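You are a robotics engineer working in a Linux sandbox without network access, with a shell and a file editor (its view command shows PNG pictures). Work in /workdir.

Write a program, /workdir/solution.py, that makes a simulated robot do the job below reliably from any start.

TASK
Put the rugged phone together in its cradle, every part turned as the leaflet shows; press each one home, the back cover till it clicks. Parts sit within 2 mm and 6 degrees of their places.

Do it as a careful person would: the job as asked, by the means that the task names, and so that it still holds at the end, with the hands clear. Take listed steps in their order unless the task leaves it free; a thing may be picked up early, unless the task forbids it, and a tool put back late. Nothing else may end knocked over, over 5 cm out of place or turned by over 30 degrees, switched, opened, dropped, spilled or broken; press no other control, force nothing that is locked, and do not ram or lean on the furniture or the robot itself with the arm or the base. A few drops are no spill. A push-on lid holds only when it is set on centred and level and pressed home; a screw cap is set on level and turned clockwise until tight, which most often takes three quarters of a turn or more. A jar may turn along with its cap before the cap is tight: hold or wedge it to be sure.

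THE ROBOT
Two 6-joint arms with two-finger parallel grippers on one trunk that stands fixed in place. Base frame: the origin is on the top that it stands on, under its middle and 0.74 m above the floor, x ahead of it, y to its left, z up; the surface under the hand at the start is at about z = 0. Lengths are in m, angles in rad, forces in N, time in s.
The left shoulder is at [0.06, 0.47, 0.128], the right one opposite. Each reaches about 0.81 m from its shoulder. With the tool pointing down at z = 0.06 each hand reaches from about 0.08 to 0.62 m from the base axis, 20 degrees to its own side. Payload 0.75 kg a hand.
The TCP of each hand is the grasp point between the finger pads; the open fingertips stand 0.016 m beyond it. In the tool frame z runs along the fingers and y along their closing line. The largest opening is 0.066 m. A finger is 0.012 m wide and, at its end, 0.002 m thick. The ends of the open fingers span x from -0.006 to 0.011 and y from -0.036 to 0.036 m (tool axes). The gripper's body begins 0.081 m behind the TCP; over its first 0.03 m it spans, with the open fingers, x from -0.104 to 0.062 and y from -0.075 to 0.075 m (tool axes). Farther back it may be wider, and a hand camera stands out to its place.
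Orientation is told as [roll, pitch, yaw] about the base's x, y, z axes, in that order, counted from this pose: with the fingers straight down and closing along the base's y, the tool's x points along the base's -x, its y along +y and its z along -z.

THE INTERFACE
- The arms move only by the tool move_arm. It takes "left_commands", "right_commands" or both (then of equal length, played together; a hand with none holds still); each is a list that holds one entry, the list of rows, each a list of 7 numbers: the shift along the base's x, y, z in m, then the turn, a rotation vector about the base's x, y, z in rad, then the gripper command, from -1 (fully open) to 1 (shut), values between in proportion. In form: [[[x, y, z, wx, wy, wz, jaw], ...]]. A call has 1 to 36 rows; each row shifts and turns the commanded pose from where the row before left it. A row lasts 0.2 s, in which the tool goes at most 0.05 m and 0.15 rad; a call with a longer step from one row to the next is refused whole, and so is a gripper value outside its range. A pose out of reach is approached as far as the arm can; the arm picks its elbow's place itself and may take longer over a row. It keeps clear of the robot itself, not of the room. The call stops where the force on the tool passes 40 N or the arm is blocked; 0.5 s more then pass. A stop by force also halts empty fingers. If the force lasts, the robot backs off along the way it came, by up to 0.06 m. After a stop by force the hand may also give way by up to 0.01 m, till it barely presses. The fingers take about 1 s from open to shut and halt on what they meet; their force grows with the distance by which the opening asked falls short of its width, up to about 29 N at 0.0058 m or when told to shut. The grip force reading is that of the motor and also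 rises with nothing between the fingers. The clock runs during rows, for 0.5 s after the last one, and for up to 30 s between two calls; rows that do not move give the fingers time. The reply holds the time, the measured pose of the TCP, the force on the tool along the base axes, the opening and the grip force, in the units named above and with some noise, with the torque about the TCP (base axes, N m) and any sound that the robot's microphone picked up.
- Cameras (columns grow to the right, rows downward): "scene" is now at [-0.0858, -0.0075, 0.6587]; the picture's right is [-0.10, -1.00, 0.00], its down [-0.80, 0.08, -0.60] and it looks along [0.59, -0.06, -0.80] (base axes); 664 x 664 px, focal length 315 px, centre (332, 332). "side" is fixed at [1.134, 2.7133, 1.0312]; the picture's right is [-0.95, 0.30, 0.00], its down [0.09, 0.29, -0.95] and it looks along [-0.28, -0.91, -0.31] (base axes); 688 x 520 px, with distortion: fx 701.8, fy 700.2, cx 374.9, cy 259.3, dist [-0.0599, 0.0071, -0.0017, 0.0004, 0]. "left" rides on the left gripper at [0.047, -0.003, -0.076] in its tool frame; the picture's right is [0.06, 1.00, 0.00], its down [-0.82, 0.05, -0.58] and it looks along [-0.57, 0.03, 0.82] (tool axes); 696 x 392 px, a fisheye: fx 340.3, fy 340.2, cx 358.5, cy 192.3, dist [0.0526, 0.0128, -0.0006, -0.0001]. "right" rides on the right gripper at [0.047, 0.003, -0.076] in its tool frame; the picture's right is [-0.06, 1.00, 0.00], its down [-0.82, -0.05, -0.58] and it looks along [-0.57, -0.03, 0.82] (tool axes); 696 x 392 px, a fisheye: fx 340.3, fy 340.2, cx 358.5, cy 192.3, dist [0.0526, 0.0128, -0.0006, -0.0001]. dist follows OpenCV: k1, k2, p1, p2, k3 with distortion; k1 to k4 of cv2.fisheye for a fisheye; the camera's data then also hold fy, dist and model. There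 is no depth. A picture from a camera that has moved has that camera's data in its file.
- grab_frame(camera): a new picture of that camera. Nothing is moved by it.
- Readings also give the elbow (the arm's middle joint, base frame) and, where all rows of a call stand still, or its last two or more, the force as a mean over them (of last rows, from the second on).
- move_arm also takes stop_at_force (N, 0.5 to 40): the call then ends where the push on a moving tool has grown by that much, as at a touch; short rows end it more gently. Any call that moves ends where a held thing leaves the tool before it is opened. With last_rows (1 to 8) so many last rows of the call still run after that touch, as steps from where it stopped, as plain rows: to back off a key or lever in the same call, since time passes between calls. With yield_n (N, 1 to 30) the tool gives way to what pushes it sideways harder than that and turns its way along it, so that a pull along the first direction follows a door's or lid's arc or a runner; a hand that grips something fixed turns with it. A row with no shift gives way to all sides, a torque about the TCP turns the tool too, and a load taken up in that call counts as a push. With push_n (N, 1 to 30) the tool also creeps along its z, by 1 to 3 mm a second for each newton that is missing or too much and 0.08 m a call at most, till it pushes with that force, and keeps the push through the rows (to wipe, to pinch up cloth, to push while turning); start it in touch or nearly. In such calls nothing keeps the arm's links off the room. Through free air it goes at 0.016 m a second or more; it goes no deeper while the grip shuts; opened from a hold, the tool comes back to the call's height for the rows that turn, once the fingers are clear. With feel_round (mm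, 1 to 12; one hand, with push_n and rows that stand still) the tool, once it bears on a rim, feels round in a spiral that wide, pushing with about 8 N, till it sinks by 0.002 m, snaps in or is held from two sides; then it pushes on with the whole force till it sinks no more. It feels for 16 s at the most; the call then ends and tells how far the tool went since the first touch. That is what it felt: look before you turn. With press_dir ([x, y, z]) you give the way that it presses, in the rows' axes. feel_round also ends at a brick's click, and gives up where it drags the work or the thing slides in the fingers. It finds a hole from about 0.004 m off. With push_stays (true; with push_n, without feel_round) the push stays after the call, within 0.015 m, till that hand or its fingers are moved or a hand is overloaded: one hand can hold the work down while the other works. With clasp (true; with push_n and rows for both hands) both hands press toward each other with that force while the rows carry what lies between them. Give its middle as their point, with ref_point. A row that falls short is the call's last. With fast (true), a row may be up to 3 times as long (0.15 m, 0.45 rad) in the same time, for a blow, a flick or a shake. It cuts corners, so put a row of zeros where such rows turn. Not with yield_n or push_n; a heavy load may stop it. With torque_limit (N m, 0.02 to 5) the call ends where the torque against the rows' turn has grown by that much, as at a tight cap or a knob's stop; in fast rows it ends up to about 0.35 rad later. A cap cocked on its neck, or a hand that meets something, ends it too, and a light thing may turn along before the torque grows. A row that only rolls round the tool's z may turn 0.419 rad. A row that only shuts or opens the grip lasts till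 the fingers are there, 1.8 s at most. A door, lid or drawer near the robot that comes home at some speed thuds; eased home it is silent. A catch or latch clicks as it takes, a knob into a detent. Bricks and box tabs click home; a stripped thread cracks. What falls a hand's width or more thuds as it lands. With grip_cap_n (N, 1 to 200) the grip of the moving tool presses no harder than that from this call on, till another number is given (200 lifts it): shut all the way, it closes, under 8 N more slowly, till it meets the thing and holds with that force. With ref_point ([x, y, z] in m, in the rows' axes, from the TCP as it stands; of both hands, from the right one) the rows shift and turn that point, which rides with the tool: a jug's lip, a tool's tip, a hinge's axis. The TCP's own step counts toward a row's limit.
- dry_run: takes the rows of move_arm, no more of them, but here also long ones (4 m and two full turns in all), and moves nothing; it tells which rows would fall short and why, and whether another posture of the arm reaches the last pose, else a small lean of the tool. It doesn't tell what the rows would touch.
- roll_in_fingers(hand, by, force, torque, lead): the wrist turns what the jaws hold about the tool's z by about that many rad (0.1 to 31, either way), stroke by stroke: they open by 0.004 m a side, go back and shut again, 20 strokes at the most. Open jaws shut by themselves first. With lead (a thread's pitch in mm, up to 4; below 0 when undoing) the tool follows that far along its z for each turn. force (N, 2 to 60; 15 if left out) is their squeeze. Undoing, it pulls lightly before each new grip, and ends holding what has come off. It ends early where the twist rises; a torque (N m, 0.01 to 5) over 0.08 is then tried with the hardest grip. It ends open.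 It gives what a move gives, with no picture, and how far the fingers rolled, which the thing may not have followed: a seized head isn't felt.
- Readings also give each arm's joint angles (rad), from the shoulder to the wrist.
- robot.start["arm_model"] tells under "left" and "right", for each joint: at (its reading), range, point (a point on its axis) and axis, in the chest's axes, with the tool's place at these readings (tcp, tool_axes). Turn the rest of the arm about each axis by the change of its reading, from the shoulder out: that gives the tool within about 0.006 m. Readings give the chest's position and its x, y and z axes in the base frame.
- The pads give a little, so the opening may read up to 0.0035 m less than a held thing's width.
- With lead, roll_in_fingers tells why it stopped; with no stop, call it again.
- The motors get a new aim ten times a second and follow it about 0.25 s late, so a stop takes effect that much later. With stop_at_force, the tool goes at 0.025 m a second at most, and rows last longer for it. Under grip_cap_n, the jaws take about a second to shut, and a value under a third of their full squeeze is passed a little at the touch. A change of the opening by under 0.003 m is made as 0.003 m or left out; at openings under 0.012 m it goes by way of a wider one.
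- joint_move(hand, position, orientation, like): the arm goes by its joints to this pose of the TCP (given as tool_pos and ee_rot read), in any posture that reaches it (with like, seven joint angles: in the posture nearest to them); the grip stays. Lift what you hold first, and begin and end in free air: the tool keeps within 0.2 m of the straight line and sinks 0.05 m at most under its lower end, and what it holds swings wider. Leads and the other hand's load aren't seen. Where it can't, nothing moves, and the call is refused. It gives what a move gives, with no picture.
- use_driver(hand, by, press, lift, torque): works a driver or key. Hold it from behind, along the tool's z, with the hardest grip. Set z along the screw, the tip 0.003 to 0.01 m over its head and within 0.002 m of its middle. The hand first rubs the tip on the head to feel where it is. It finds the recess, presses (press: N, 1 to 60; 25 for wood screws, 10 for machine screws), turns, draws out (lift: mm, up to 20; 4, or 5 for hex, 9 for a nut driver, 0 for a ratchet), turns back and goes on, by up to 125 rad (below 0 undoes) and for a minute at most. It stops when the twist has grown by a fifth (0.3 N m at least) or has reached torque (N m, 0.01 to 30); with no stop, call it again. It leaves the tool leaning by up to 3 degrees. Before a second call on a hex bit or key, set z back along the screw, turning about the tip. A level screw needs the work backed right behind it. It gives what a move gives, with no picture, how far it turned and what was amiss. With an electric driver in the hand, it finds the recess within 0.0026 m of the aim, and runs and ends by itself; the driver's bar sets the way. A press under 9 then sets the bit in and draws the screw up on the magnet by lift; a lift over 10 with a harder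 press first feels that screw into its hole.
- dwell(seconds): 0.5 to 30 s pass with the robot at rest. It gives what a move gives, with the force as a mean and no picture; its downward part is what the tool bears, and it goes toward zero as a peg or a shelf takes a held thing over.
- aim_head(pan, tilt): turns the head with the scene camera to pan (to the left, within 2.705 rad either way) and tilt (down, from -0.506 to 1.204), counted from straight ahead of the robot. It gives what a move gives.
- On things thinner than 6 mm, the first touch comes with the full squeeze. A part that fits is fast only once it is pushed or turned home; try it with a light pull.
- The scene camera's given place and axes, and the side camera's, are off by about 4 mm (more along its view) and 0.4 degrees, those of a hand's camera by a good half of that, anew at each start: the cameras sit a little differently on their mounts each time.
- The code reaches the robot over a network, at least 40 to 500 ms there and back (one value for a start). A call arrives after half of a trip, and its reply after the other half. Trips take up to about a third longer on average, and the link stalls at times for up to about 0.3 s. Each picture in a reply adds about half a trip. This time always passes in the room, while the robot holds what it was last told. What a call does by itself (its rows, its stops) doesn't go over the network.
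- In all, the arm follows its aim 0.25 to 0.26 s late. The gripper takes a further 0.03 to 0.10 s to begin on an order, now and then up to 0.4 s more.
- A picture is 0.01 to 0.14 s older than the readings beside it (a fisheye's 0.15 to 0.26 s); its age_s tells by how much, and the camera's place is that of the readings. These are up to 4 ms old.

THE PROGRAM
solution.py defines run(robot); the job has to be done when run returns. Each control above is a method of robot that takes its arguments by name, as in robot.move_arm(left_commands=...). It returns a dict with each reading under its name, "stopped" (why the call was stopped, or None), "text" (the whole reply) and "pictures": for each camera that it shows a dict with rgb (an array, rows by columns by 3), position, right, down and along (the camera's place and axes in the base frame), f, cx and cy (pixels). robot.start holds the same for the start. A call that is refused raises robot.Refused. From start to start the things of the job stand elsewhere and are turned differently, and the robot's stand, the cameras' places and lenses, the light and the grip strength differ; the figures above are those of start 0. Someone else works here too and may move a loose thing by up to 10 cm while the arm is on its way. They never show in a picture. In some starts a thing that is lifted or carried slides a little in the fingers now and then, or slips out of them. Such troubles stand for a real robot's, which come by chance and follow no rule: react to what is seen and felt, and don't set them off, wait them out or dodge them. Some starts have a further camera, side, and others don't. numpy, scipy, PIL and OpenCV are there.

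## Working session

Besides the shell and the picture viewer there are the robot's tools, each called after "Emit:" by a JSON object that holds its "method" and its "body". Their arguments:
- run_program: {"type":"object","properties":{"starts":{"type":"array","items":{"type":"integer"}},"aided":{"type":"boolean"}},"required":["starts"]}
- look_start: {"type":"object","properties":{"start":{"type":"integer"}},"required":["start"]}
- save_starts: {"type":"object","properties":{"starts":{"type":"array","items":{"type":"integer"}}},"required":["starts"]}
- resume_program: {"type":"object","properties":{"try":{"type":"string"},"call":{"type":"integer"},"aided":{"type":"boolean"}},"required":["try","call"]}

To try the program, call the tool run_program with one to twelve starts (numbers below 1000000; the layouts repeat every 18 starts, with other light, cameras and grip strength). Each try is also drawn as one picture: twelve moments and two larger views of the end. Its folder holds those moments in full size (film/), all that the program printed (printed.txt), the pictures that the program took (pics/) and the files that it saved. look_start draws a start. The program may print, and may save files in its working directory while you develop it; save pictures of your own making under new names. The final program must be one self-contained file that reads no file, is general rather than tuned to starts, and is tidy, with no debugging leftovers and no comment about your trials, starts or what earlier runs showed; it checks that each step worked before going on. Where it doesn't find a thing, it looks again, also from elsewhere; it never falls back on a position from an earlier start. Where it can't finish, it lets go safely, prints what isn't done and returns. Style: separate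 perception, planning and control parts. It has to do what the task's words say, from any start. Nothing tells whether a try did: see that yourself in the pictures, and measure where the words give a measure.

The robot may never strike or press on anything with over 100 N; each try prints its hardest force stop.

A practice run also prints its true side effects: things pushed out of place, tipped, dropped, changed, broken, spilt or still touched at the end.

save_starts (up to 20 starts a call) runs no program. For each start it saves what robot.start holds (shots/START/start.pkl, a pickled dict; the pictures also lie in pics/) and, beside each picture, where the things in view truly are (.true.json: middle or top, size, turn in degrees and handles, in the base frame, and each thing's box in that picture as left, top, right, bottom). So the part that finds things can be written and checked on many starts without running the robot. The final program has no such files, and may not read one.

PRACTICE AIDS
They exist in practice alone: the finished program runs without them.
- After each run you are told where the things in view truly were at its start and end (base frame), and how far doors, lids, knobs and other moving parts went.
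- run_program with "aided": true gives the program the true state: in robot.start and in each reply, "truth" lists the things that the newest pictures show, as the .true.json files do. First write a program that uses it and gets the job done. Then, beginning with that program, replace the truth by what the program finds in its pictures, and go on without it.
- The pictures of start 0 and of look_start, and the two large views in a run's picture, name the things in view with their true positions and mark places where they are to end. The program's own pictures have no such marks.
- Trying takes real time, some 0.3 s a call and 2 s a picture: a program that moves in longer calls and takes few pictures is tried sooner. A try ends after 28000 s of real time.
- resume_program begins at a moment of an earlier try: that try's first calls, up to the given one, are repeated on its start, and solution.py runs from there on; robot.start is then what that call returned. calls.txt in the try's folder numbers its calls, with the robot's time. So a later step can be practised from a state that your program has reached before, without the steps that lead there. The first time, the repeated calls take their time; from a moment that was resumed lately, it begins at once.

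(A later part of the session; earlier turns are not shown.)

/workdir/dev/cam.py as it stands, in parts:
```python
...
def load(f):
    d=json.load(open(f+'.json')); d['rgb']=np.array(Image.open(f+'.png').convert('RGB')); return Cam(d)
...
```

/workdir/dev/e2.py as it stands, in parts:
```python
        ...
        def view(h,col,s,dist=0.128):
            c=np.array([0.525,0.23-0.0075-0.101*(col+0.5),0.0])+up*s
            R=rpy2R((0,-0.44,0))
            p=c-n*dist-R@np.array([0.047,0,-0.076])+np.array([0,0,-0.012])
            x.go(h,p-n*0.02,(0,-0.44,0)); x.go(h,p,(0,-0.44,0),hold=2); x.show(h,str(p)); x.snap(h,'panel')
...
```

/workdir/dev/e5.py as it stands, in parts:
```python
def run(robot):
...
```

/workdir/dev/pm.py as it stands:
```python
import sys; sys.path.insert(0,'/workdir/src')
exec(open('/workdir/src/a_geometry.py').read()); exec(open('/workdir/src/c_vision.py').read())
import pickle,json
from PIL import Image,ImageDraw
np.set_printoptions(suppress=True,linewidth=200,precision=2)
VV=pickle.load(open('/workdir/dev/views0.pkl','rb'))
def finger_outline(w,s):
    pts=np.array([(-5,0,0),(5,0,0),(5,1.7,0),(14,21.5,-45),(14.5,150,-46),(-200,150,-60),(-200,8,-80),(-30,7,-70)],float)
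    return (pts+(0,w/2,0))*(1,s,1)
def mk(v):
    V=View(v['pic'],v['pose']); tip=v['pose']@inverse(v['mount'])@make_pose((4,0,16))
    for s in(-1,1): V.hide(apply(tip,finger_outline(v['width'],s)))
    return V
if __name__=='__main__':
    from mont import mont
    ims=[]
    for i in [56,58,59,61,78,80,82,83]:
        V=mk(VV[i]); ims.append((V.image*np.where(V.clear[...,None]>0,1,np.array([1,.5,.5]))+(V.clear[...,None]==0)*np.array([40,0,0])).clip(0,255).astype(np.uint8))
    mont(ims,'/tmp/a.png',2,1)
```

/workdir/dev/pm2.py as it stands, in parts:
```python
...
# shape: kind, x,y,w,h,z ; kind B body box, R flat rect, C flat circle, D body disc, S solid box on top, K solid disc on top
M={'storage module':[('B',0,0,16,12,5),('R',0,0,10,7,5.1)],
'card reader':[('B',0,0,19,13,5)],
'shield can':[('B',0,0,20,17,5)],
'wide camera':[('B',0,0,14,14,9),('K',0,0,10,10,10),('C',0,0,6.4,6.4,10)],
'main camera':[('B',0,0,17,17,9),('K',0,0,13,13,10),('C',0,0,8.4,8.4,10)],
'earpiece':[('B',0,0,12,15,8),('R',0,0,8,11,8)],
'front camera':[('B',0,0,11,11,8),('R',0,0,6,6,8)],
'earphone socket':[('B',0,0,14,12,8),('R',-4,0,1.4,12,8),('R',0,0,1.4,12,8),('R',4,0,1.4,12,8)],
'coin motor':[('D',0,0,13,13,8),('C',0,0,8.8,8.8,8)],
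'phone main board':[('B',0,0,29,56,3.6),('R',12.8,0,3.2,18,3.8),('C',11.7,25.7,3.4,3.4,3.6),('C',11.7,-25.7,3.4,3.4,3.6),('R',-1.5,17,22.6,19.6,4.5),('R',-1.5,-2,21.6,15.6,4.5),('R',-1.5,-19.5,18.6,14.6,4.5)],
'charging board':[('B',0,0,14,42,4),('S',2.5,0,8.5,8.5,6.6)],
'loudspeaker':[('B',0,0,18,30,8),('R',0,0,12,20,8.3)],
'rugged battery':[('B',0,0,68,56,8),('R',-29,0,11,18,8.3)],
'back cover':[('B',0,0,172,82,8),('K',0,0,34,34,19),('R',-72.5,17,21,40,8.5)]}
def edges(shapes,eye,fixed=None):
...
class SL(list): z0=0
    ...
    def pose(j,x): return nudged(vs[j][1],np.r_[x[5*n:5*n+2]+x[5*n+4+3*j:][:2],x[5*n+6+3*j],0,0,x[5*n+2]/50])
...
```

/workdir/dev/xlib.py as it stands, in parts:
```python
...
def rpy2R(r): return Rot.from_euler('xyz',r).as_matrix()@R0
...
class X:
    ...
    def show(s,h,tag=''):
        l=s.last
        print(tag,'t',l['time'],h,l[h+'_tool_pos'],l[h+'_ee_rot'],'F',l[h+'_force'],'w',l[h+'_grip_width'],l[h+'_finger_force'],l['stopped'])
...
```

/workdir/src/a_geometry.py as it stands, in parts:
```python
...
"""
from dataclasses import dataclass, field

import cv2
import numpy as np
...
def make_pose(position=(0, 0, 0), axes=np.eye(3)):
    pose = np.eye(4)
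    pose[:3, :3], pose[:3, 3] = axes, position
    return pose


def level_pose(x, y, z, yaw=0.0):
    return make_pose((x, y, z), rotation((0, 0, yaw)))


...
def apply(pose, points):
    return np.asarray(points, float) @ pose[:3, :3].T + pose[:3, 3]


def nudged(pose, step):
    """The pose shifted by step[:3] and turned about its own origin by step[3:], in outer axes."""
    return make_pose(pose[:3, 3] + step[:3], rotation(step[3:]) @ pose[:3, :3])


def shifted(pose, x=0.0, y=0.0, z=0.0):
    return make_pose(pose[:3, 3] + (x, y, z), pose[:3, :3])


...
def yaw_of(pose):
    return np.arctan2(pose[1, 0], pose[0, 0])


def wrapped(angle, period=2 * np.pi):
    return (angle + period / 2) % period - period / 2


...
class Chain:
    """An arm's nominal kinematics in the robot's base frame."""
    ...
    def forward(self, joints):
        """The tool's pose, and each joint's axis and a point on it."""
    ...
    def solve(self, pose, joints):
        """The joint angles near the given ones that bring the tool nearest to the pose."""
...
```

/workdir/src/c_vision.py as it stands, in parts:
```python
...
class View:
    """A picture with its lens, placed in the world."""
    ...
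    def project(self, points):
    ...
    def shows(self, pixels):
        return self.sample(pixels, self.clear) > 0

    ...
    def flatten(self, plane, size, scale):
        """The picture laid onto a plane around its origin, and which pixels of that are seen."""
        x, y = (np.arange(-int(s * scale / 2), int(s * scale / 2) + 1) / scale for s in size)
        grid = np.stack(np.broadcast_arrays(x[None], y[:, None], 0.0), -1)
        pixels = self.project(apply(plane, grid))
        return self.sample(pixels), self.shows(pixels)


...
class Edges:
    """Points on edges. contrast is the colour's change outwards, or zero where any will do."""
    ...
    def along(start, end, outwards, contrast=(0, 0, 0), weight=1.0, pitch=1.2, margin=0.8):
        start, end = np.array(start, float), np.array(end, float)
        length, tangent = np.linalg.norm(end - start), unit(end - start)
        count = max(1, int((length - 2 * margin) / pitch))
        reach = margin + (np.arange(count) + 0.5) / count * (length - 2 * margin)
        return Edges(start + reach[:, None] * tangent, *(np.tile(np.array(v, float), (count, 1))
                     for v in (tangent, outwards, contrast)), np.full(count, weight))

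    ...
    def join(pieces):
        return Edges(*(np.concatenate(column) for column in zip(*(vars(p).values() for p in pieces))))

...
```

```bash
cd /workdir/dev; cat e3.py e5.py; cat > an4.py <<'E'
import sys; sys.path.insert(0,'/workdir/src')
from a_geometry import *
import pickle
from xlib import rpy2R
np.set_printoptions(suppress=True,linewidth=220,precision=1)
def series(run,h):
    L=pickle.load(open('../runs/%s/log.pkl'%run,'rb')); st=pickle.load(open('../shots/%s/start.pkl'%run.split('start')[1],'rb'))
    ch=Chain(st['arm_model'][h],np.array(st['chest position'])); rd=lambda r: make_pose(1000*np.array(r[h+'_tool_pos']),rpy2R(r[h+'_ee_rot']))
    cmd=rd(st); o=[]
    for tag,rep in L:
        if tag[0]=='rows' and tag[1]==h:
            for r in tag[2]: cmd=nudged(cmd,np.r_[np.array(r[:3])*1000,r[3:6]])
            q=ch.solve(rd(rep),np.array(rep[h+'_joint angles'])[ch.JOINTS]); qc=ch.solve(cmd,q)
            T,ax,pt=ch.forward(q); Jm=np.c_[np.cross(ax,T[:3,3]-pt)/1000,ax]
            tau=Jm@np.r_[rep.get(h+'_mean force',rep[h+'_force']),rep[h+'_ft_torque']]
            o.append((q,qc,tau,len(tag[2])))
    return [np.array(a) for a in zip(*o)]
if __name__=='__main__':
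  for run,h in[('005_start0','left'),('006_start0','left'),('006_start0','right'),('006_start6','left'),('006_start6','right')]:
    q,qc,tau,n=series(run,h); e=(qc-q)*1000
    print(run,h,len(q))
    for j in range(6):
        s=slice(-19,-1) if run[:3]=='006' else slice(3,None)
        a,b=np.polyfit(tau[s,j],e[s,j],1); print('  j',j,'mrad/Nm %.1f off %.1f res %.1f'%(a,b,np.std(e[s,j]-a*tau[s,j]-b)),'tau range %.2f %.2f'%(tau[s,j].min(),tau[s,j].max()),'e range',np.array([e[s,j].min(),e[s,j].max()]))
E
python an4.py
```

```text
def run(robot):
    x=X(robot); h='left'
    try:
        x.rel('right',[-0.03,-0.22,0.05])
        x.go(h,(0.31,0.06,0.10),(0,0,0))
        x.go(h,(0.31,0.06,0.07),(0,0,0),hold=2); x.show(h)
        for ax in (2,0,1):
            for sg,n in ((1,12),(-1,20),(1,14),(-1,6)):
                for i in range(n):
                    d=np.zeros(3); d[ax]=sg*0.001
                    x.rel(h,d)
                    if ax!=0 and i%4==3: x.snap(h)
        for k in range(3): x.rel(h,[0,0,0]); x.show(h)
        for ax in (0,1,2):
            for sg,n in ((1,6),(-1,12),(1,6)):
                for i in range(n):
                    d=np.zeros(3); d[ax]=sg*0.005
                    x.rel(h,[0,0,0],d)
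                x.snap(h)
    finally:
        x.save()
def run(robot):
    x=X(robot); np.set_printoptions(suppress=True,linewidth=200)
    h='left'; K=Kin(robot.start,h)
    out=[]
    try:
        x.rel('right',[-0.03,-0.22,0.05])
        p=np.array([0.31,0.07,0.07])
        r=x.rec('jm',robot.joint_move(hand=h,position=list(p),orientation=[0,0,0])); x.show(h)
        q0=K.ik(p,R0,np.array(r['left_joint angles'])[J]); qc=q0.copy()
        def step(dq,n,tag):
            nonlocal qc
            pa,Ra=K.fk(qc); qc=qc+np.array(dq)/1000; pb,Rb=K.fk(qc)
            row=list((pb-pa)/n)+list(Rot.from_matrix(Rb@Ra.T).as_rotvec()/n)+[-1]
            r=x.rows(h,[row]*n+[[0]*6+[-1]]*3)
            q=K.ik(*x.pose(h),qc); out.append((tag,(qc-q0)*1000,(q-q0)*1000,r['left_mean force'],r['left_ft_torque']))
        step([0]*6,1,'z')
        for k in range(6): step([0,0,0,0,0,0.05*(-1)**k],1,'tiny')
        for j,a in ((4,3),(3,3),(5,4),(0,3),(2,5),(1,6)):
            for sg in [1]*4+[-1]*8+[1]*4: step(np.eye(6)[j]*a*sg,1,'j%d'%j)
        for j,a in ((1,20),(2,14),(0,8)):
            for n in (1,6):
                for sg in (0.5,-1,1,-1,1,-0.5): step(np.eye(6)[j]*a*sg,n,'J%d n%d'%(j,n))
    finally:
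        pickle.dump(out,open('out.pkl','wb')); x.save()
005_start0 left 233
  j 0 mrad/Nm -1.8 off -1.9 res 3.5 tau range -0.83 0.57 e range [-9.2  5.8]
  j 1 mrad/Nm 1.7 off 6.6 res 7.9 tau range -1.06 1.17 e range [-9.5 21.1]
  j 2 mrad/Nm -6.7 off -24.2 res 4.3 tau range -1.64 1.67 e range [-41.8  -9.1]
  j 3 mrad/Nm -2.0 off 3.3 res 2.1 tau range -0.36 0.25 e range [-2.9 11.7]
  j 4 mrad/Nm 1.8 off 11.3 res 3.8 tau range -1.08 0.99 e range [ 3.4 23.6]
  j 5 mrad/Nm -94.5 off -2.7 res 3.0 tau range -0.08 0.07 e range [-15.3   7.8]
006_start0 left 43
  j 0 mrad/Nm -2.7 off -2.1 res 3.6 tau range -0.57 0.47 e range [-5.4  5.6]
  j 1 mrad/Nm 9.8 off 4.2 res 12.2 tau range -0.81 0.45 e range [-10.3  20.6]
  j 2 mrad/Nm -6.8 off -24.0 res 3.1 tau range -1.57 1.43 e range [-36.2 -14.1]
  j 3 mrad/Nm -7.4 off 2.3 res 2.6 tau range -0.24 0.21 e range [-3.7  6.7]
  j 4 mrad/Nm 2.1 off 14.6 res 3.3 tau range -1.09 0.93 e range [ 9.2 22.2]
  j 5 mrad/Nm -68.7 off 3.0 res 4.0 tau range -0.05 0.05 e range [-5.2 10.1]
006_start0 right 44
  j 0 mrad/Nm -12.5 off -1.7 res 3.8 tau range -0.54 0.66 e range [-9.3  5.2]
  j 1 mrad/Nm 22.2 off 13.9 res 10.4 tau range -0.45 0.79 e range [-4.9 26.8]
  j 2 mrad/Nm -6.0 off -29.0 res 4.0 tau range -1.66 1.44 e range [-39.8 -13.4]
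  j 3 mrad/Nm -4.0 off 3.6 res 3.4 tau range -0.23 0.24 e range [-2.8  9.7]
  j 4 mrad/Nm 2.0 off 10.6 res 3.3 tau range -1.18 0.99 e range [ 2.7 15.4]
  j 5 mrad/Nm -119.6 off -1.2 res 4.7 tau range -0.07 0.07 e range [-12.4   9.6]
006_start6 left 43
  j 0 mrad/Nm -7.0 off -0.3 res 4.6 tau range -0.64 0.54 e range [-9.4  6. ]
  j 1 mrad/Nm 1.0 off 7.4 res 12.8 tau range -0.67 1.00 e range [-11.9  24.9]
  j 2 mrad/Nm -5.9 off -23.2 res 6.2 tau range -1.35 1.56 e range [-41.7  -6.8]
  j 3 mrad/Nm -13.5 off 4.6 res 2.5 tau range -0.27 0.23 e range [-1.3  9.7]
  j 4 mrad/Nm 1.8 off 11.5 res 4.2 tau range -1.08 0.94 e range [ 2.7 19.1]
  j 5 mrad/Nm -90.5 off -2.9 res 4.0 tau range -0.06 0.09 e range [-12.3   6.1]
006_start6 right 44
  j 0 mrad/Nm -13.7 off -3.4 res 5.4 tau range -0.31 0.30 e range [-11.8   5.2]
  j 1 mrad/Nm -9.7 off 7.8 res 11.5 tau range -0.36 0.70 e range [-7.7 21.1]
  j 2 mrad/Nm -6.5 off -20.3 res 3.4 tau range -1.36 1.34 e range [-34.9 -11.4]
  j 3 mrad/Nm 5.4 off 4.4 res 3.3 tau range -0.15 0.17 e range [-0.3 12.3]
  j 4 mrad/Nm -0.0 off 6.7 res 2.3 tau range -1.00 0.73 e range [ 3.3 11.5]
  j 5 mrad/Nm -42.6 off -5.2 res 4.5 tau range -0.06 0.06 e range [-11.9   3.1]
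```

```bash
cd /workdir/dev; python - <<'E'
import pickle,numpy as np
np.set_printoptions(suppress=True,linewidth=220,precision=1,formatter={'float':lambda v:'%5.1f'%v})
for t,c,q,F,T in pickle.load(open('../runs/007_start0/out.pkl','rb')):
    if t[:2] in('z','ti','j4','j3','j0','j2','j1','J1'): print('%-6s'%t,'%5.0f'%c[np.argmax(abs(c))],q,np.array(F))
E
```

```text
z          0 [ -1.0   6.7   4.0  -1.2   0.4  -3.7] [  0.2  -0.1   1.4]
tiny       0 [ -0.8   6.5   5.5  -1.2  -0.9  -3.4] [  0.4  -0.1   1.3]
tiny       0 [ -0.9   7.9   4.7  -0.5   1.4  -4.8] [  0.2  -0.2   1.2]
tiny       0 [ -0.8   7.6   5.7  -0.5   0.5  -4.7] [  0.1  -0.1   1.1]
tiny       0 [ -0.8   7.5   6.9  -0.5  -0.6  -4.6] [  0.2   0.1   0.9]
tiny       0 [ -0.2   8.6   6.3  -1.6   0.7  -3.7] [  0.2   0.2   0.8]
tiny       0 [ -0.1   8.6   6.9  -1.6   0.0  -3.6] [ -0.1   0.1   0.7]
j4         3 [ -0.4   8.8   7.4  -0.7  -0.1  -4.2] [  0.4   0.3   0.5]
j4         6 [ -0.6   9.5   6.6  -0.9   5.9  -4.4] [ -0.5   0.9   0.3]
j4         9 [ -0.4   9.6   7.2  -0.9   5.2  -4.2] [  0.5  -0.4   0.9]
j4        12 [ -0.2   9.2   8.6  -2.2   8.1  -2.6] [ -0.8   1.2   0.6]
j4         9 [ -0.6  10.1   7.4  -1.0  10.2  -4.4] [ -0.8   1.8   0.2]
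j4         6 [ -0.1  11.8   6.4  -2.1  11.3  -2.6] [ -1.6   3.0   0.1]
j4         3 [ -0.9  15.2   5.2   0.0   2.1  -4.0] [ -0.7   1.2   0.4]
j4         0 [ -0.7  15.2   5.6   0.0   1.7  -3.8] [ -0.3  -0.2   0.1]
j4        -3 [ -0.7  15.3   5.8   0.0   1.4  -3.8] [ -0.2   0.0   0.2]
j4        -6 [ -0.5  16.2   5.2   1.3  -6.5  -5.0] [  0.4  -1.0   0.6]
j4        -9 [ -0.2  17.1   4.0   0.2  -4.5  -4.3] [  0.5  -0.8   0.5]
j4       -12 [ -0.2  17.1   4.0   0.2  -4.5  -4.3] [ -0.9   1.7   0.0]
j4        -9 [ -0.2  17.1   4.0   0.2  -4.5  -4.3] [  0.1  -0.4   0.1]
j4        -6 [  0.1  16.7   5.3  -0.5  -8.2  -2.8] [  1.0  -2.0   0.6]
j4        -3 [ -0.6  15.9  12.5   0.1 -11.7  -4.7] [  1.7  -2.3   0.2]
j4         0 [ -0.5  15.9  12.5   0.7  -3.3  -4.9] [ -0.3   0.4  -0.0]
j3         3 [ -0.5  15.8  12.4   0.7  -3.0  -4.9] [ -0.2   1.0  -0.7]
j3         6 [ -0.5  16.6  11.2   8.7  -1.4  -3.7] [ -0.5   0.3  -0.2]
j3         9 [ -0.6  15.7  12.3   8.7  -1.6  -3.8] [ -0.6   1.2  -0.5]
j3        12 [ -0.5  15.9  11.7   8.8  -1.1  -1.7] [  0.0   0.1  -0.2]
j3         9 [ -0.5  15.9  11.7   8.8  -1.1  -1.7] [ -0.3   0.6   0.2]
j3         6 [ -0.1  15.4  12.1   6.5  -1.3  -0.5] [ -0.9   1.6  -0.3]
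j3         3 [ -0.2  15.7  11.2   6.5  -0.7  -0.6] [ -1.0   1.6  -0.1]
j3        -0 [ -0.3  16.0  10.3   6.5  -0.2  -0.7] [ -1.0   1.3  -0.3]
j3        -3 [ -0.5  15.8  10.3  -2.0  -2.4  -2.0] [ -0.1   0.4   0.3]
j3        -6 [ -0.5  15.8  10.3  -2.0  -2.4  -2.0] [ -0.6   0.7  -0.2]
j3        -9 [ -0.5  16.5   9.1  -4.0  -0.8  -1.2] [  0.3  -0.6   0.2]
j3       -12 [ -0.8  16.4   9.3  -4.0  -0.9  -1.5] [  0.2  -0.0   0.3]
j3        -9 [ -0.9  16.1   9.7  -4.0  -1.1  -1.6] [  0.6  -1.0   0.1]
j3        -6 [ -0.5  16.4   9.0  -4.6   0.3  -1.0] [ -0.8   0.7  -0.1]
j3        -3 [ -0.5  16.4   9.0  -4.6   0.3  -1.0] [  0.5  -0.7  -0.2]
j3        -0 [ -0.5  16.4   9.0  -4.6   0.3  -1.0] [  0.2   0.1   0.2]
j0         3 [  0.1  16.5   8.4   1.9  -1.4  -2.7] [  0.3  -0.7   0.1]
j0         6 [  0.7  17.5   5.7   0.8   2.1  -1.7] [  0.2  -0.1   0.0]
j0         9 [  4.4  16.3   7.9  -1.0  -0.1  -0.4] [ -0.3   0.5  -0.0]
j0        12 [  8.5  15.8   8.5  -1.0  -0.1   0.7] [  0.8  -1.2   0.2]
j0         9 [  8.7  15.8   8.9  -1.0  -0.5   0.9] [  0.5  -0.5   0.2]
j0         6 [  8.7  15.8   8.9  -1.0  -0.5   0.9] [ -0.5   0.2  -0.3]
j0         3 [  8.5  16.7   7.4  -3.0   1.2   2.4] [  0.0   0.3  -0.2]
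j0        -0 [  5.7  16.6   8.3  -3.0   0.5   1.6] [  0.1  -0.2   0.1]
j0        -3 [  2.8  17.0   7.6  -3.0   0.7   1.7] [ -0.1  -0.3   0.2]
j0        -6 [  0.4  16.3   8.0  -3.3  -0.3   3.4] [  0.1  -0.1   0.2]
j0        -9 [ -4.9  16.6   8.2  -0.3   2.1   0.1] [ -0.7   0.4   0.1]
j0       -12 [ -8.2  16.8   6.9  -2.2   2.2  -0.6] [  0.6  -0.8  -0.0]
j0        -9 [ -8.2  16.8   6.9  -2.1   2.2   1.4] [ -0.2   0.1   0.1]
j0        -6 [ -8.5  16.6   6.9  -3.0   1.9   1.4] [ -0.3   0.6  -0.1]
j0        -3 [ -4.4  15.3  10.0  -3.4  -5.0   3.7] [  0.9  -1.2   0.1]
j0        -0 [ -4.2  14.8  11.2  -3.4  -5.6   3.9] [  1.4  -1.9  -0.1]
j2         5 [ -4.8  16.0  10.0   0.3   0.1   2.0] [  0.7  -0.8   0.2]
j2        10 [ -4.2  16.4  11.2  -0.6   7.3   2.8] [ -0.2   0.5   0.3]
j2        15 [ -3.9  16.2  16.1  -0.4   0.4   2.0] [  1.1  -1.4   0.8]
j2        20 [ -3.6  16.4  21.4  -0.5   0.8   1.2] [  1.0  -1.1   0.4]
j2        15 [ -2.8  16.2  22.3  -1.5  -4.1   3.5] [  0.3  -0.6   0.2]
j2        10 [ -3.4  15.8  22.4   0.4   0.9   1.2] [ -1.1   2.0  -0.6]
j2         5 [ -2.9  16.6  18.2   0.4   4.3   1.6] [ -1.0   2.0  -0.8]
j2        -0 [ -2.1  17.8  12.9  -2.4   3.3   3.4] [ -1.3   2.7  -0.5]
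j2        -5 [ -2.4  17.8   9.9   3.2   1.4  -1.7] [ -0.7   1.1  -0.5]
j2       -10 [ -1.6  16.0   7.5  -1.1   0.7  -1.4] [ -1.2   2.2  -0.9]
j2       -15 [ -1.7  16.2  -4.0   0.2   4.4  -1.9] [ -1.4   2.2  -0.2]
j2       -20 [ -1.4  15.8  -7.0  -2.9   1.2  -0.4] [ -1.2   2.1  -0.5]
j2       -15 [ -1.5  16.7  -8.5  -2.1  -1.2  -0.8] [  0.5  -0.6   0.3]
j2       -10 [ -1.1  16.9  -8.0  -0.6   1.5  -0.9] [  1.4  -2.0   0.6]
j2        -5 [ -1.5  16.7  -4.9   0.2   4.8  -1.6] [  0.3  -0.4   0.3]
j2        -0 [ -1.2  16.2   4.6  -0.2   0.3  -1.2] [  1.2  -1.9   0.6]
j1         6 [ -1.3  16.6   8.0  -0.6   4.6  -1.3] [ -0.8   1.4  -0.1]
j1        12 [ -1.0  17.0   8.2  -1.0  -1.1  -0.8] [ -0.0   0.1   0.8]
j1        18 [ -1.1  21.0   9.7  -1.0  -6.5  -0.8] [  0.3  -0.2   1.3]
j1        24 [ -1.0  30.2  11.7  -1.4  -0.2  -0.9] [ -1.0   1.0   0.6]
j1        18 [ -0.5  32.9   7.7  -0.8   0.2  -0.6] [ -0.3   0.3   0.3]
j1        12 [ -1.0  31.8   8.3  -0.2   3.5  -1.4] [ -0.4   0.5  -0.3]
j1         6 [ -1.1  32.0   7.3  -3.1   4.9  -0.4] [  1.0  -1.3  -0.5]
j1        -0 [ -0.6  31.8   7.2  -3.7   2.5   0.3] [  1.2  -2.5  -0.9]
j1        -6 [ -1.1  29.8   8.0  -3.5   1.4  -0.2] [  1.2  -1.7  -1.1]
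j1       -12 [ -1.4  16.9   9.2   2.5   0.2  -2.5] [  1.8  -3.1  -0.7]
j1       -18 [ -0.8  12.2   9.5   1.2  -0.9  -1.3] [  1.7  -2.5  -1.1]
j1       -24 [ -0.8   7.6  10.5   1.1  -0.9  -1.2] [  1.6  -2.5  -1.1]
j1       -18 [ -1.4   8.5   8.8   1.9  -3.3  -2.1] [  2.4  -3.6  -0.2]
j1       -12 [ -0.9   7.6  10.0   0.2  -1.0  -1.1] [  0.8  -0.9  -0.5]
j1        -6 [ -1.0   6.5  12.8  -0.6  -9.1  -0.9] [  1.2  -1.8   0.4]
j1        -0 [ -1.5   7.5  11.7   0.2  -2.5  -1.6] [ -0.2   1.1   0.6]
J1 n1     10 [ -0.9  11.7  13.1  -1.6  -9.2  -0.4] [  0.4  -0.2   0.9]
J1 n1    -10 [ -0.6  11.7  12.8  -2.8  -1.5   0.3] [ -0.3   0.4  -0.7]
J1 n1     10 [ -0.1  19.0  11.0  -3.3  -2.5   0.9] [ -1.1   1.5   0.2]
J1 n1    -10 [ -1.0  18.8  11.7  -0.9  -2.7  -0.8] [  1.2  -1.9  -1.2]
J1 n1     10 [ -0.8  19.1  11.2   1.4  -2.3  -1.5] [ -0.2   0.8   0.3]
J1 n1     -0 [ -1.0  19.8   9.5  -0.7   5.7  -1.0] [ -1.3   2.4  -0.4]
J1 n6     10 [ -0.8  19.0  11.1   2.6  -3.7  -1.9] [ -0.2   0.3   0.3]
J1 n6    -10 [ -0.4  18.3  10.5  -0.2   1.8  -0.5] [  0.9  -1.4  -1.1]
J1 n6     10 [ -0.6  19.0   9.6   1.4  -0.6  -1.3] [ -0.1   0.1   0.6]
J1 n6    -10 [ -0.7  18.5   9.7   0.9   0.6  -1.2] [  1.6  -2.8  -1.2]
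J1 n6     10 [ -0.4  18.0  10.2   1.4  -0.2  -1.1] [ -1.1   1.8   0.4]
J1 n6     -0 [ -0.7  17.7  10.0   0.9   1.1  -1.2] [ -0.5   0.8  -0.1]
```

```bash
cd /workdir/src; cat > b_model.py <<'E'
# ======================================================================================
# The phone, as the leaflet shows it
# ======================================================================================

MAT_TOP, RISER_TOP, FLOOR, BOARD_TOP, LEDGE = 10.0, 17.0, 14.0, 17.7, 15.0
MAT = (85, 135, 175)
BLACK, GREY, SILVER, WHITE = (42, 42, 42), (85, 85, 85), (160, 160, 160), (220, 220, 215)
GOLD, GREEN, LENS, ORANGE = (170, 135, 50), (35, 105, 70), (40, 48, 95), (195, 100, 40)


@dataclass(frozen=True)
class Shape:
    """A rectangle or disc on a part, seen from above; raised ones have sides that show."""
    x: float
    y: float
    length: float
    width: float
    top: float
    colour: tuple
    round: bool = False
    raised: bool = False


@dataclass(frozen=True)
class Part:
    """The first shape is the body. The fingers close along grip_axis, with their tips at grip_height."""
    name: str
    shapes: tuple
    seat: tuple
    symmetry: int
    grip_axis: int = 0
    grip_height: float = 4.7

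    @property
    def body(self):
        return self.shapes[0]

    @property
    def size(self):
        return np.array([self.body.length, self.body.width, max(shape.top for shape in self.shapes)])


def box(length, width, top, colour, x=0.0, y=0.0):
    return Shape(x, y, length, width, top, colour, raised=True)


def patch(length, width, top, colour, x=0.0, y=0.0):
    return Shape(x, y, length, width, top, colour)


def disc(diameter, top, colour, x=0.0, y=0.0, raised=False):
    return Shape(x, y, diameter, diameter, top, colour, True, raised)


MAIN_BOARD = Part("main board", (
    box(29, 56, 3.7, GREEN), patch(3.4, 18.2, 4.0, GOLD, 12.7),
    patch(23, 20, 5.0, GREEN, -1.5, 17), patch(22, 16, 5.2, GREEN, -1.5, -2), patch(19, 15, 5.2, GREEN, -1.5, -19),
    disc(3.4, 3.9, GOLD, 11.6, 25.7), disc(3.4, 3.9, GOLD, 11.6, -25.7)), (-45, 0, FLOOR), 1, 0, 1.6)
COVER = Part("back cover", (
    box(171.5, 81.5, 10, ORANGE), disc(34, 19, BLACK, raised=True), patch(21, 40, 11, BLACK, -71.6, 16.1)),
    (0, 0, LEDGE), 1, 0, 12.0)
PARTS = (
    MAIN_BOARD,
    Part("storage module", (box(16, 12, 4.6, (35, 90, 190)), patch(9.6, 7.2, 4.8, BLACK)),
         (-46.5, -19, BOARD_TOP), 2, 0, 2.0),
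    Part("card reader", (box(19, 13, 4.7, (190, 155, 65)),), (-46.5, -2, BOARD_TOP), 2, 0, 2.0),
    Part("shield can", (box(20, 17, 5.0, WHITE),), (-46.5, 17, BOARD_TOP), 2, 0, 2.0),
    Part("wide camera", (box(13.9, 13.9, 8, (150, 80, 40)), disc(10.4, 9.2, BLACK, raised=True), disc(6.4, 9.6, LENS)),
         (-72, 6, FLOOR), 4),
    Part("main camera", (box(17, 17, 8, SILVER), disc(13.5, 9.2, BLACK, raised=True), disc(8.3, 9.7, LENS)),
         (-72, 25, FLOOR), 4),
    Part("earpiece", (box(12, 15, 7.4, (185, 40, 35)), patch(7.8, 10.7, 7.7, (185, 130, 125))), (-72, -26, FLOOR), 2),
    Part("front camera", (box(11, 11, 7.7, WHITE), patch(6, 6, 7.9, GOLD)), (-72, -10, FLOOR), 4),
    Part("earphone socket", (box(14, 12, 7.4, (200, 170, 60)), *(patch(1.5, 12, 7.6, SILVER, x) for x in (-4, 0, 4))),
         (73.5, -24, FLOOR), 2),
    Part("charging board", (box(13.6, 42, 4.0, GREEN), box(8.6, 8.6, 6.8, SILVER, 2.5, 0.3)),
         (73.5, 10, FLOOR), 1, 1, 1.8),
    Part("coin motor", (disc(13, 7.9, SILVER, raised=True), disc(8.6, 7.9, (95, 60, 135))), (54.5, -17, FLOOR), 0, 1),
    Part("loudspeaker", (box(17.9, 29.9, 8.2, BLACK), patch(11.6, 19.6, 8.6, GREY)), (54.5, 16, FLOOR), 2, 1),
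    Part("battery", (box(67, 55, 8.2, BLACK), patch(10.4, 18, 8.6, GOLD, -29.1)), (8, 0, FLOOR), 1, 1, 3.5),
    COVER,
)
BARS = (box(86.8, 7.72, 17, WHITE, 0, 46.76), box(86.8, 7.72, 17, WHITE, 0, -46.76),
        box(7.73, 50.06, 17, WHITE, 91.78), box(7.73, 50.06, 17, WHITE, -91.78))
PADS = tuple(patch(6, 2.5, 14.1, GOLD, *part.seat[:2]) for part in PARTS[4:12]) + (patch(4, 18, 14.1, GOLD, -22),)
CRADLE = Part("cradle", (box(172.3, 82.2, LEDGE, GREY), *BARS), (0, 0, 0), 2)


E
cat > d_find.py <<'E'
# ======================================================================================
# Perception: parts, cradle and fingers
# ======================================================================================

DOWN = np.array([0.0, 0.0, -1.0])
SIDES = ((1, 0, 0), (-1, 0, 0), (0, 1, 0), (0, -1, 0))


def side_of(shape, outwards, z):
    """The ends of one side of a rectangle at a height."""
    half = np.array([shape.length, shape.width, 0]) / 2
    middle, way = np.array([shape.x, shape.y, z]) + half * outwards, half * (1 - np.abs(outwards))
    return middle - way, middle + way


def facing(eye, point, outwards):
    """How far an upright face is turned to the eye: the tangent of the slant at which it shows."""
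    return (eye - point) @ outwards / (eye[2] - point[2])


def part_edges(part, eye):
    """A part's edges in its own frame as they show from the eye, trusted by how sharp they are."""
    pieces = []
    pitch = max(1.2, part.body.length / 60)
    for shape in part.shapes:
        if shape.round:
            angles = np.linspace(0, 2 * np.pi, int(np.pi * shape.length / pitch), endpoint=False)
            outwards = np.c_[np.cos(angles), np.sin(angles), 0 * angles]
            points = outwards * shape.length / 2 + (shape.x, shape.y, shape.top)
            crease = shape.raised & (((eye - points) * outwards).sum(1) > 0)
            pieces.append(Edges(points, np.cross(outwards, DOWN), outwards, 0 * points, np.where(crease, 0.3, 1.0)))
            continue
        margin = 9.0 if shape.length > 100 else 0.8
        for outwards in SIDES:
            start, end = side_of(shape, outwards, shape.top)
            if np.linalg.norm(end - start) < 3:
                continue
            slant = facing(eye, start, outwards) if shape.raised else -1.0
            pieces.append(Edges.along(start, end, outwards, weight=0.15 if slant > 0 else 1.0, pitch=pitch, margin=margin))
            if shape is part.body and slant > 0.25:
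                pieces.append(Edges.along(*side_of(shape, outwards, 0.2), outwards, weight=0.4, pitch=pitch, margin=margin))
    return Edges.join(pieces)


def bar_edges(eye):
    """The tops of the cradle's four white bars."""
    pieces = []
    for bar in BARS:
        for outwards in SIDES:
            start, end = side_of(bar, outwards, bar.top)
            crease = facing(eye, start, outwards) > 0
            if crease or np.dot(outwards, (bar.x, bar.y, 0)) >= 0:
                pieces.append(Edges.along(start, end, outwards, (-1, 0, 0), 0.4 if crease else 1.0, 2.5, 1.2))
    return Edges.join(pieces)


def frame_edges(eye):
    """The phone frame's outline beside the bars, and its gold pads."""
    pieces = []
    for outwards in SIDES:
        axis = 1 if outwards[0] else 0
        start, _ = side_of(CRADLE.body, outwards, LEDGE)
        if facing(eye, start, outwards) > 0:
            start = start + (0, 0, -3.8) - 0.1 * np.array(outwards)
        for span in ((27, 34), (-27, -34)) if axis else ((50, 77), (-50, -77)):
            ends = np.array([start, start])
            ends[:, axis] = span
            pieces.append(Edges.along(*ends, outwards, (0, 0, 1), 0.3, 2.5, 0))
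    for pad in PADS:
        pieces += [Edges.along(*side_of(pad, outwards, pad.top), outwards, (-1, 0, 1), 0.7, 1.4, 0.5) for outwards in SIDES]
    return Edges.join(pieces)


def tint(colours, mat):
    """Colours as their differences from the mat's in hue and, less so, in lightness."""
    red, green, blue = np.moveaxis(np.log(np.asarray(colours, np.float32) + 12) - np.log(np.float32(mat) + 12), -1, 0)
    return np.stack([red - blue, 1.6 * (green - 0.4 * red - 0.6 * blue), 0.3 * green], -1)


def mat_colour(image):
    red, green, blue = image.reshape(-1, 3).T
    bluish = (blue > 1.35 * red + 4) & (green > 1.15 * red) & (blue > green) & (blue < 1.7 * green)
    return np.median(image.reshape(-1, 3)[bluish], axis=0) if bluish.sum() > 200 else np.array(MAT)


def draw(part, yaw, scale):
    """The part's tints from above with a rim of mat, and a mask of the two."""
    rim = 2.5 / scale
    extent = np.max([(abs(s.x) + s.length / 2, abs(s.y) + s.width / 2) for s in part.shapes], axis=0) + rim
    half = int(np.linalg.norm(extent) * scale) + 1
    steps = (np.arange(3 * (2 * half + 1)) - 3 * half - 1) / (3 * scale)
    x = steps[None] * np.cos(yaw) + steps[:, None] * np.sin(yaw)
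    y = steps[:, None] * np.cos(yaw) - steps[None] * np.sin(yaw)
    colours = np.zeros(x.shape + (3,), np.float32)
    for shape in part.shapes:
        u, v = abs(x - shape.x) / shape.length, abs(y - shape.y) / shape.width
        colours[(np.hypot(u, v) if shape.round else np.maximum(u, v)) < 0.5] = tint(shape.colour, MAT)
    mask = ((abs(x) < extent[0]) & (abs(y) < extent[1])).astype(np.float32)
    colours, mask = (cv2.resize(a, (2 * half + 1,) * 2, interpolation=cv2.INTER_AREA) for a in (colours, mask))
    return cv2.GaussianBlur(colours, (0, 0), 0.8), mask


def search(view, part, centre, size, foot=RISER_TOP, yaws=None):
    """Where in a level window the picture is most like the part: the likeness, up to 1, and the pose."""
    span = np.linalg.norm(part.size[:2])
    scale = np.clip(50 / span, 0.4, 1.6)
    if yaws is None:
        count = int(np.ceil(max(48, span * 0.6) / part.symmetry)) if part.symmetry else 1
        yaws = np.arange(count) * 2 * np.pi / max(1, part.symmetry) / count
    window = np.array(size) + 1.2 * span + 10 / scale
    image, seen = view.flatten(level_pose(*centre[:2], foot + part.body.top), window, 2 * scale)
    shrunk = ((image.shape[1] + 1) // 2, (image.shape[0] + 1) // 2)
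    tints = cv2.pyrDown(tint(image, mat_colour(view.image[::3, ::3])), dstsize=shrunk)
    seen = (cv2.pyrDown(seen.astype(np.float32), dstsize=shrunk) > 0.9).astype(np.float32)
    tints *= seen[..., None]
    energy, best = (tints ** 2).sum(2), (0.0, None)
    for yaw in yaws:
        colours, mask = draw(part, yaw, scale)
        own = (colours ** 2).sum(2)
        shown = cv2.matchTemplate(seen, own, cv2.TM_CCORR)
        likeness = 2 * cv2.matchTemplate(tints, colours, cv2.TM_CCORR) / (
            cv2.matchTemplate(energy, mask, cv2.TM_CCORR) + 0.75 * shown + 0.25 * own.sum())
        _, top, _, pixel = cv2.minMaxLoc(likeness)
        if top > best[0]:
            offset = (np.array(pixel) + len(mask) // 2 - (np.array(image.shape[1::-1]) - 1) / 4) / scale
            best = (top, level_pose(*(np.array(centre[:2]) + offset), foot, yaw))
    return best


E
cat > /workdir/dev/lib.py <<'E'
import glob,pickle,json,sys,time
for f in sorted(glob.glob('/workdir/src/[a-y]_*.py')): exec(compile(open(f).read(),f,'exec'))
from PIL import Image,ImageDraw
np.set_printoptions(suppress=True,linewidth=200,precision=2)
NAMES={'phone main board':'main board','rugged battery':'battery'}
def truth_of(things):
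    T={NAMES.get(t['name'],t['name']):t for t in things}; o=T['phone frame']['centre']
    return {n:level_pose(-(t['centre'][1]-o[1])*1000,(t['centre'][0]-o[0])*1000,t['foot_top_z'][0]*1000,np.radians(t['yaw']+90)) for n,t in T.items()}
def truth(k): return truth_of(json.load(open('/workdir/shots/%d/pics/000_scene.true.json'%k))['things'])
BY={p.name:p for p in PARTS}
E
cat > /workdir/dev/t1.py <<'E'
from lib import *
import pm
VS=[]
for v in pm.VV:
    if v['tag'][:1]==('finger',) and v['tag'][1]>-1: continue
    V=View(v['pic'],shifted(v['pose'],z=-2.6)); V.clear=pm.mk(v).clear; VS.append((V,v['start']))
TR={k:truth(k) for k in(0,6)}
for part in PARTS:
    cols=[[] for s in part.shapes]; S=[];O={}
    for V,k in VS:
        T=TR[k][part.name]; p=apply(T,(0,0,part.body.top)); d=V.position-p
        if np.linalg.norm(d)**2/d[2]>330 or not V.shows(V.project(p+np.array([[a,b,0] for a in(-6,6) for b in(-6,6)]))).all(): continue
        im,seen=V.flatten(T@make_pose((0,0,part.body.top)),part.size[:2]+2,2); h,w=seen.shape; x,y=np.meshgrid((np.arange(w)-w//2)/2,(np.arange(h)-h//2)/2); lab=np.full(x.shape,-1); mat=mat_colour(V.image[::3,::3])
        for i,s in enumerate(part.shapes):
            u,v=abs(x-s.x)/s.length,abs(y-s.y)/s.width; lab[(np.hypot(u,v) if s.round else np.maximum(u,v))<.5]=i
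        for i in range(len(cols)):
            m=(lab==i)&seen
            if m.sum()>4: cols[i].append(np.median(np.log(im[m]+12)-np.log(mat+12),0))
        t=time.time(); sc,P=search(V,part,p,(12,12),T[2,3]); dt=time.time()-t
        S.append((sc,*(P[:2,3]-T[:2,3]),np.degrees(wrapped(yaw_of(P)-yaw_of(T),2*np.pi/(part.symmetry or 1e9)))))
        if len(S)%3==0:
          for q in PARTS:
            if q is not part and .5<q.size[:2].prod()/part.size[:2].prod()<2.1: O.setdefault(q.name,[]).append(search(V,q,p,(12,12),T[2,3])[0]-sc)
    S=np.array(S); print(part.name,len(S),'%.2fs'%dt,'score',np.percentile(S[:,0],[0,10,50]),'err',abs(S[:,1:]).max(0),{k:round(max(v),2) for k,v in O.items() if max(v)>-.15})
    print('    ',[tuple((np.exp(np.median(c,0))*(np.array(MAT)+12)-12).round().astype(int).tolist()) for c in cols if c],flush=True)
E
cd ../dev; time python t1.py
```

```text
main board 16 0.17s score [0.35 0.55 0.76] err [ 0.63 13.24 45.5 ] {}
     [(59, 100, 79), (113, 99, 53), (47, 100, 73), (45, 99, 71), (49, 99, 75), (130, 136, 93), (151, 152, 90)]
storage module 9 0.05s score [0.67 0.74 0.84] err [0.31 0.94 2.5 ] {}
     [(52, 99, 184), (37, 42, 50)]
card reader 19 0.06s score [0.95 0.95 0.96] err [0.94 1.56 4.5 ] {'earphone socket': -0.06}
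     [(204, 182, 90)]
shield can 5 0.06s score [0.95 0.96 0.98] err [0.31 0.31 2.5 ] {}
     [(211, 223, 226)]
wide camera 10 0.03s score [0.83 0.86 0.91] err [0.62 0.62 4.5 ] {'earpiece': -0.13, 'front camera': -0.11, 'earphone socket': -0.1}
     [(115, 75, 52), (59, 58, 58), (49, 57, 84)]
main camera 20 0.04s score [0.86 0.9  0.93] err [0.94 0.94 0.  ] {'shield can': -0.06}
     [(119, 128, 129), (55, 60, 72), (47, 55, 84)]
earpiece 12 0.05s score [0.66 0.89 0.91] err [ 3.12  1.88 90.  ] {'card reader': -0.07, 'shield can': 0.22, 'wide camera': -0.04, 'main camera': -0.03, 'front camera': 0.03, 'earphone socket': -0.02, 'coin motor': -0.08}
     [(185, 71, 71), (178, 139, 143)]
front camera 23 0.02s score [0.72 0.75 0.94] err [0.94 0.31 5.  ] {'earphone socket': -0.11}
     [(232, 239, 234), (126, 107, 53)]
earphone socket 26 0.05s score [0.87 0.87 0.91] err [ 8.12  1.88 81.5 ] {'card reader': 0.08, 'shield can': -0.08, 'wide camera': -0.12, 'front camera': -0.05}
     [(233, 214, 93), (198, 194, 133), (198, 190, 132), (196, 189, 130)]
charging board 11 0.14s score [0.21 0.23 0.78] err [  3.09   0.44 177.5 ] {'shield can': 0.69, 'main camera': 0.44, 'loudspeaker': 0.59}
     [(54, 109, 83), (175, 184, 182)]
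coin motor 15 0.00s score [0.69 0.76 0.95] err [1.25 0.62 0.  ] {}
     [(150, 156, 174), (125, 93, 178)]
loudspeaker 18 0.07s score [0.91 0.93 0.94] err [0.35 1.05 2.5 ] {'shield can': -0.01}
     [(45, 50, 52), (128, 138, 144)]
battery 13 0.14s score [0.68 0.78 0.94] err [3.47 1.73 5.  ] {}
     [(53, 56, 58), (179, 156, 75)]
back cover 10 0.53s score [0.86 0.86 0.94] err [  3.75   3.75 179.42] {}
     [(222, 123, 56), (55, 58, 60), (54, 56, 59)]
real	0m36.871s
user	0m36.369s
sys	0m0.635s
```

```bash
cd /workdir/src; python - <<'E'
s=open('d_find.py').read()
a=s.index('def tint(')
s=s[:a]+'''def mat_colour(image):
    pixels = image[::3, ::3].reshape(-1, 3)
    red, green, blue = pixels.T
    bluish = (blue > 1.35 * red + 4) & (green > 1.15 * red) & (blue > green) & (blue < 1.7 * green)
    return np.median(pixels[bluish], axis=0) if bluish.sum() > 200 else np.array(MAT)


def features(image, mat):
    """At half the resolution: how each pixel's colour differs from the mat's, and how its edge runs."""
    logs = np.log(cv2.GaussianBlur(image, (0, 0), 1.0) + 12) - np.log(np.float32(mat) + 12)
    red, green, blue = cv2.split(logs)
    hue = cv2.merge([red - blue, 2.0 * (green - 0.4 * red - 0.6 * blue)])
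    strength = np.linalg.norm(hue, axis=2, keepdims=True)
    tint = np.dstack([hue / np.sqrt(strength + 0.05), 0.3 * green])
    dx, dy = (cv2.Sobel(logs, cv2.CV_32F, 1 - k, k, scale=0.125) for k in (0, 1))
    run = np.dstack([(dx * dx - dy * dy).sum(2), 2 * (dx * dy).sum(2)])
    run /= (dx * dx + dy * dy).sum(2, keepdims=True) + EDGE0 ** 2
    return cv2.pyrDown(tint), cv2.pyrDown(run)


@lru_cache(maxsize=None)
def template(part, yaw, scale):
    """The features of a part seen from above with a rim of mat, and the mask of the two."""
    extent = np.max([(abs(s.x) + s.length / 2, abs(s.y) + s.width / 2) for s in part.shapes], axis=0) + 2.5 / scale
    half = int(np.linalg.norm(extent) * scale) + 1
    steps = np.arange(-4 * half, 4 * half + 1) / (4 * scale)
    x = steps[None] * np.cos(yaw) + steps[:, None] * np.sin(yaw)
    y = steps[:, None] * np.cos(yaw) - steps[None] * np.sin(yaw)
    image = np.full(x.shape + (3,), MAT, np.float32)
    for shape in part.shapes:
        u, v = abs(x - shape.x) / shape.length, abs(y - shape.y) / shape.width
        image[(np.hypot(u, v) if shape.round else np.maximum(u, v)) < 0.5] = shape.colour
    mask = np.float32((abs(x) < extent[0]) & (abs(y) < extent[1]))[::4, ::4]
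    return [layer * mask[..., None] for layer in features(cv2.pyrDown(image), MAT)], mask


def search(view, part, centre, size, foot=RISER_TOP, yaws=None):
    """Where in a level window the picture is most like the part: the likeness, up to 1, and the pose."""
    span = np.linalg.norm(part.size[:2])
    scale = float(np.clip(60 / span, 0.45, 1.5))
    if yaws is None:
        count = int(np.ceil(max(56, span * 0.8) / part.symmetry)) if part.symmetry else 1
        yaws = np.arange(count) * 2 * np.pi / max(1, part.symmetry) / count
    window = np.array(size) + 1.2 * span + 12 / scale
    image, seen = view.flatten(level_pose(*centre[:2], foot + part.body.top), window, 2 * scale)
    seen = np.float32(cv2.pyrDown(np.float32(seen)) > 0.95)
    layers = [layer * seen[..., None] for layer in features(image, mat_colour(view.image))]
    energies, best = [(layer ** 2).sum(2) for layer in layers], (0.0, None)
    for yaw in yaws:
        drawn, mask = template(part, float(yaw), scale)
        likeness = 0;parts=[]
        for layer, energy, model in zip(layers, energies, drawn):
            own = (model ** 2).sum(2)
            shown = cv2.matchTemplate(seen, own, cv2.TM_CCORR)
            parts.append( cv2.matchTemplate(layer, model, cv2.TM_CCORR) / (
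                cv2.matchTemplate(energy, mask, cv2.TM_CCORR) + 0.75 * shown + 0.25 * own.sum()))
        likeness=parts[0]+parts[1]
        _, top, _, pixel = cv2.minMaxLoc(likeness)
        if top > best[0]:
            offset = (np.array(pixel) + len(mask) // 2 - (np.array(image.shape[1::-1]) - 1) / 4) / scale
            best = (top, level_pose(*(np.array(centre[:2]) + offset), foot, yaw)); search.last=[2*p[pixel[::-1]] for p in parts]
    return best


EDGE0=0.07
'''
open('d_find.py','w').write(s)
s=open('a_geometry.py').read()
s=s.replace("from dataclasses import dataclass, field\n","from dataclasses import dataclass, field\nfrom functools import lru_cache\n")
open('a_geometry.py','w').write(s)
s=open('b_model.py').read()
s=s.replace("BLACK, GREY, SILVER, WHITE = (42, 42, 42), (85, 85, 85), (160, 160, 160), (220, 220, 215)","BLACK, GREY, SILVER, WHITE = (50, 53, 55), (110, 116, 120), (150, 157, 160), (215, 225, 225)")
s=s.replace("(170, 135, 50), (35, 105, 70), (40, 48, 95), (195, 100, 40)","(165, 140, 65), (48, 102, 76), (45, 53, 90), (215, 118, 55)")
s=s.replace("(35, 90, 190)","(48, 97, 186)").replace("(190, 155, 65)","(200, 178, 88)").replace("(150, 80, 40)","(130, 80, 52)").replace("(185, 40, 35)","(185, 62, 62)").replace("(185, 130, 125)","(180, 135, 138)").replace("(200, 170, 60)","(220, 200, 85)").replace("(95, 60, 135)","(120, 88, 172)").replace("patch(1.5, 12, 7.6, SILVER, x)","patch(1.5, 12, 7.6, (190, 192, 170), x)")
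open('b_model.py','w').write(s)
s=open('../dev/t1.py').read()
s=s.replace("S.append((sc,","L.append(search.last); S.append((sc,").replace("S=[];O={}","S=[];O={};L=[]").replace("'err',","np.min(L,0),'err',")
s=s[:s.index("    print('    ',")]
open('../dev/t1.py','w').write(s)
E
cd ../dev; time python t1.py
```

```text
main board 16 0.24s score [0.58 0.62 0.67] [0.51 0.41] err [1.58 0.53 1.57] {}
storage module 9 0.08s score [0.79 0.81 0.83] [0.82 0.76] err [0.67 0.67 2.86] {}
card reader 19 0.09s score [0.82 0.82 0.85] [0.93 0.68] err [1.   1.   0.86] {'earphone socket': -0.12}
shield can 5 0.10s score [0.87 0.87 0.89] [0.96 0.77] err [0.33 0.33 2.86] {}
wide camera 10 0.05s score [0.8  0.83 0.88] [0.87 0.73] err [0.33 0.33 0.86] {}
main camera 20 0.05s score [0.85 0.86 0.89] [0.9  0.78] err [1.   1.   2.14] {'wide camera': -0.12}
earpiece 12 0.08s score [0.79 0.85 0.87] [0.81 0.77] err [0.67 0.67 2.14] {'card reader': -0.11, 'wide camera': -0.13, 'front camera': -0.08, 'earphone socket': -0.14}
front camera 23 0.04s score [0.82 0.84 0.89] [0.88 0.77] err [0.67 0.67 0.71] {'earpiece': -0.13}
earphone socket 26 0.07s score [0.72 0.8  0.88] [0.9  0.54] err [1.   1.   1.14] {'card reader': -0.01}
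charging board 11 0.26s score [0.52 0.52 0.7 ] [0.41 0.48] err [0.74 1.47 3.57] {'shield can': 0.13, 'main camera': -0.01, 'loudspeaker': 0.12}
coin motor 15 0.01s score [0.77 0.82 0.9 ] [0.75 0.77] err [1.   0.33 0.  ] {}
loudspeaker 18 0.12s score [0.83 0.83 0.86] [0.93 0.7 ] err [0.67 0.67 0.71] {}
battery 13 0.29s score [0.64 0.7  0.74] [0.79 0.39] err [1.44 1.44 0.14] {}
back cover 10 0.86s score [0.71 0.72 0.8 ] [0.86 0.51] err [1.11 1.11 1.89] {}
real	0m58.997s
user	0m58.613s
sys	0m0.988s
```

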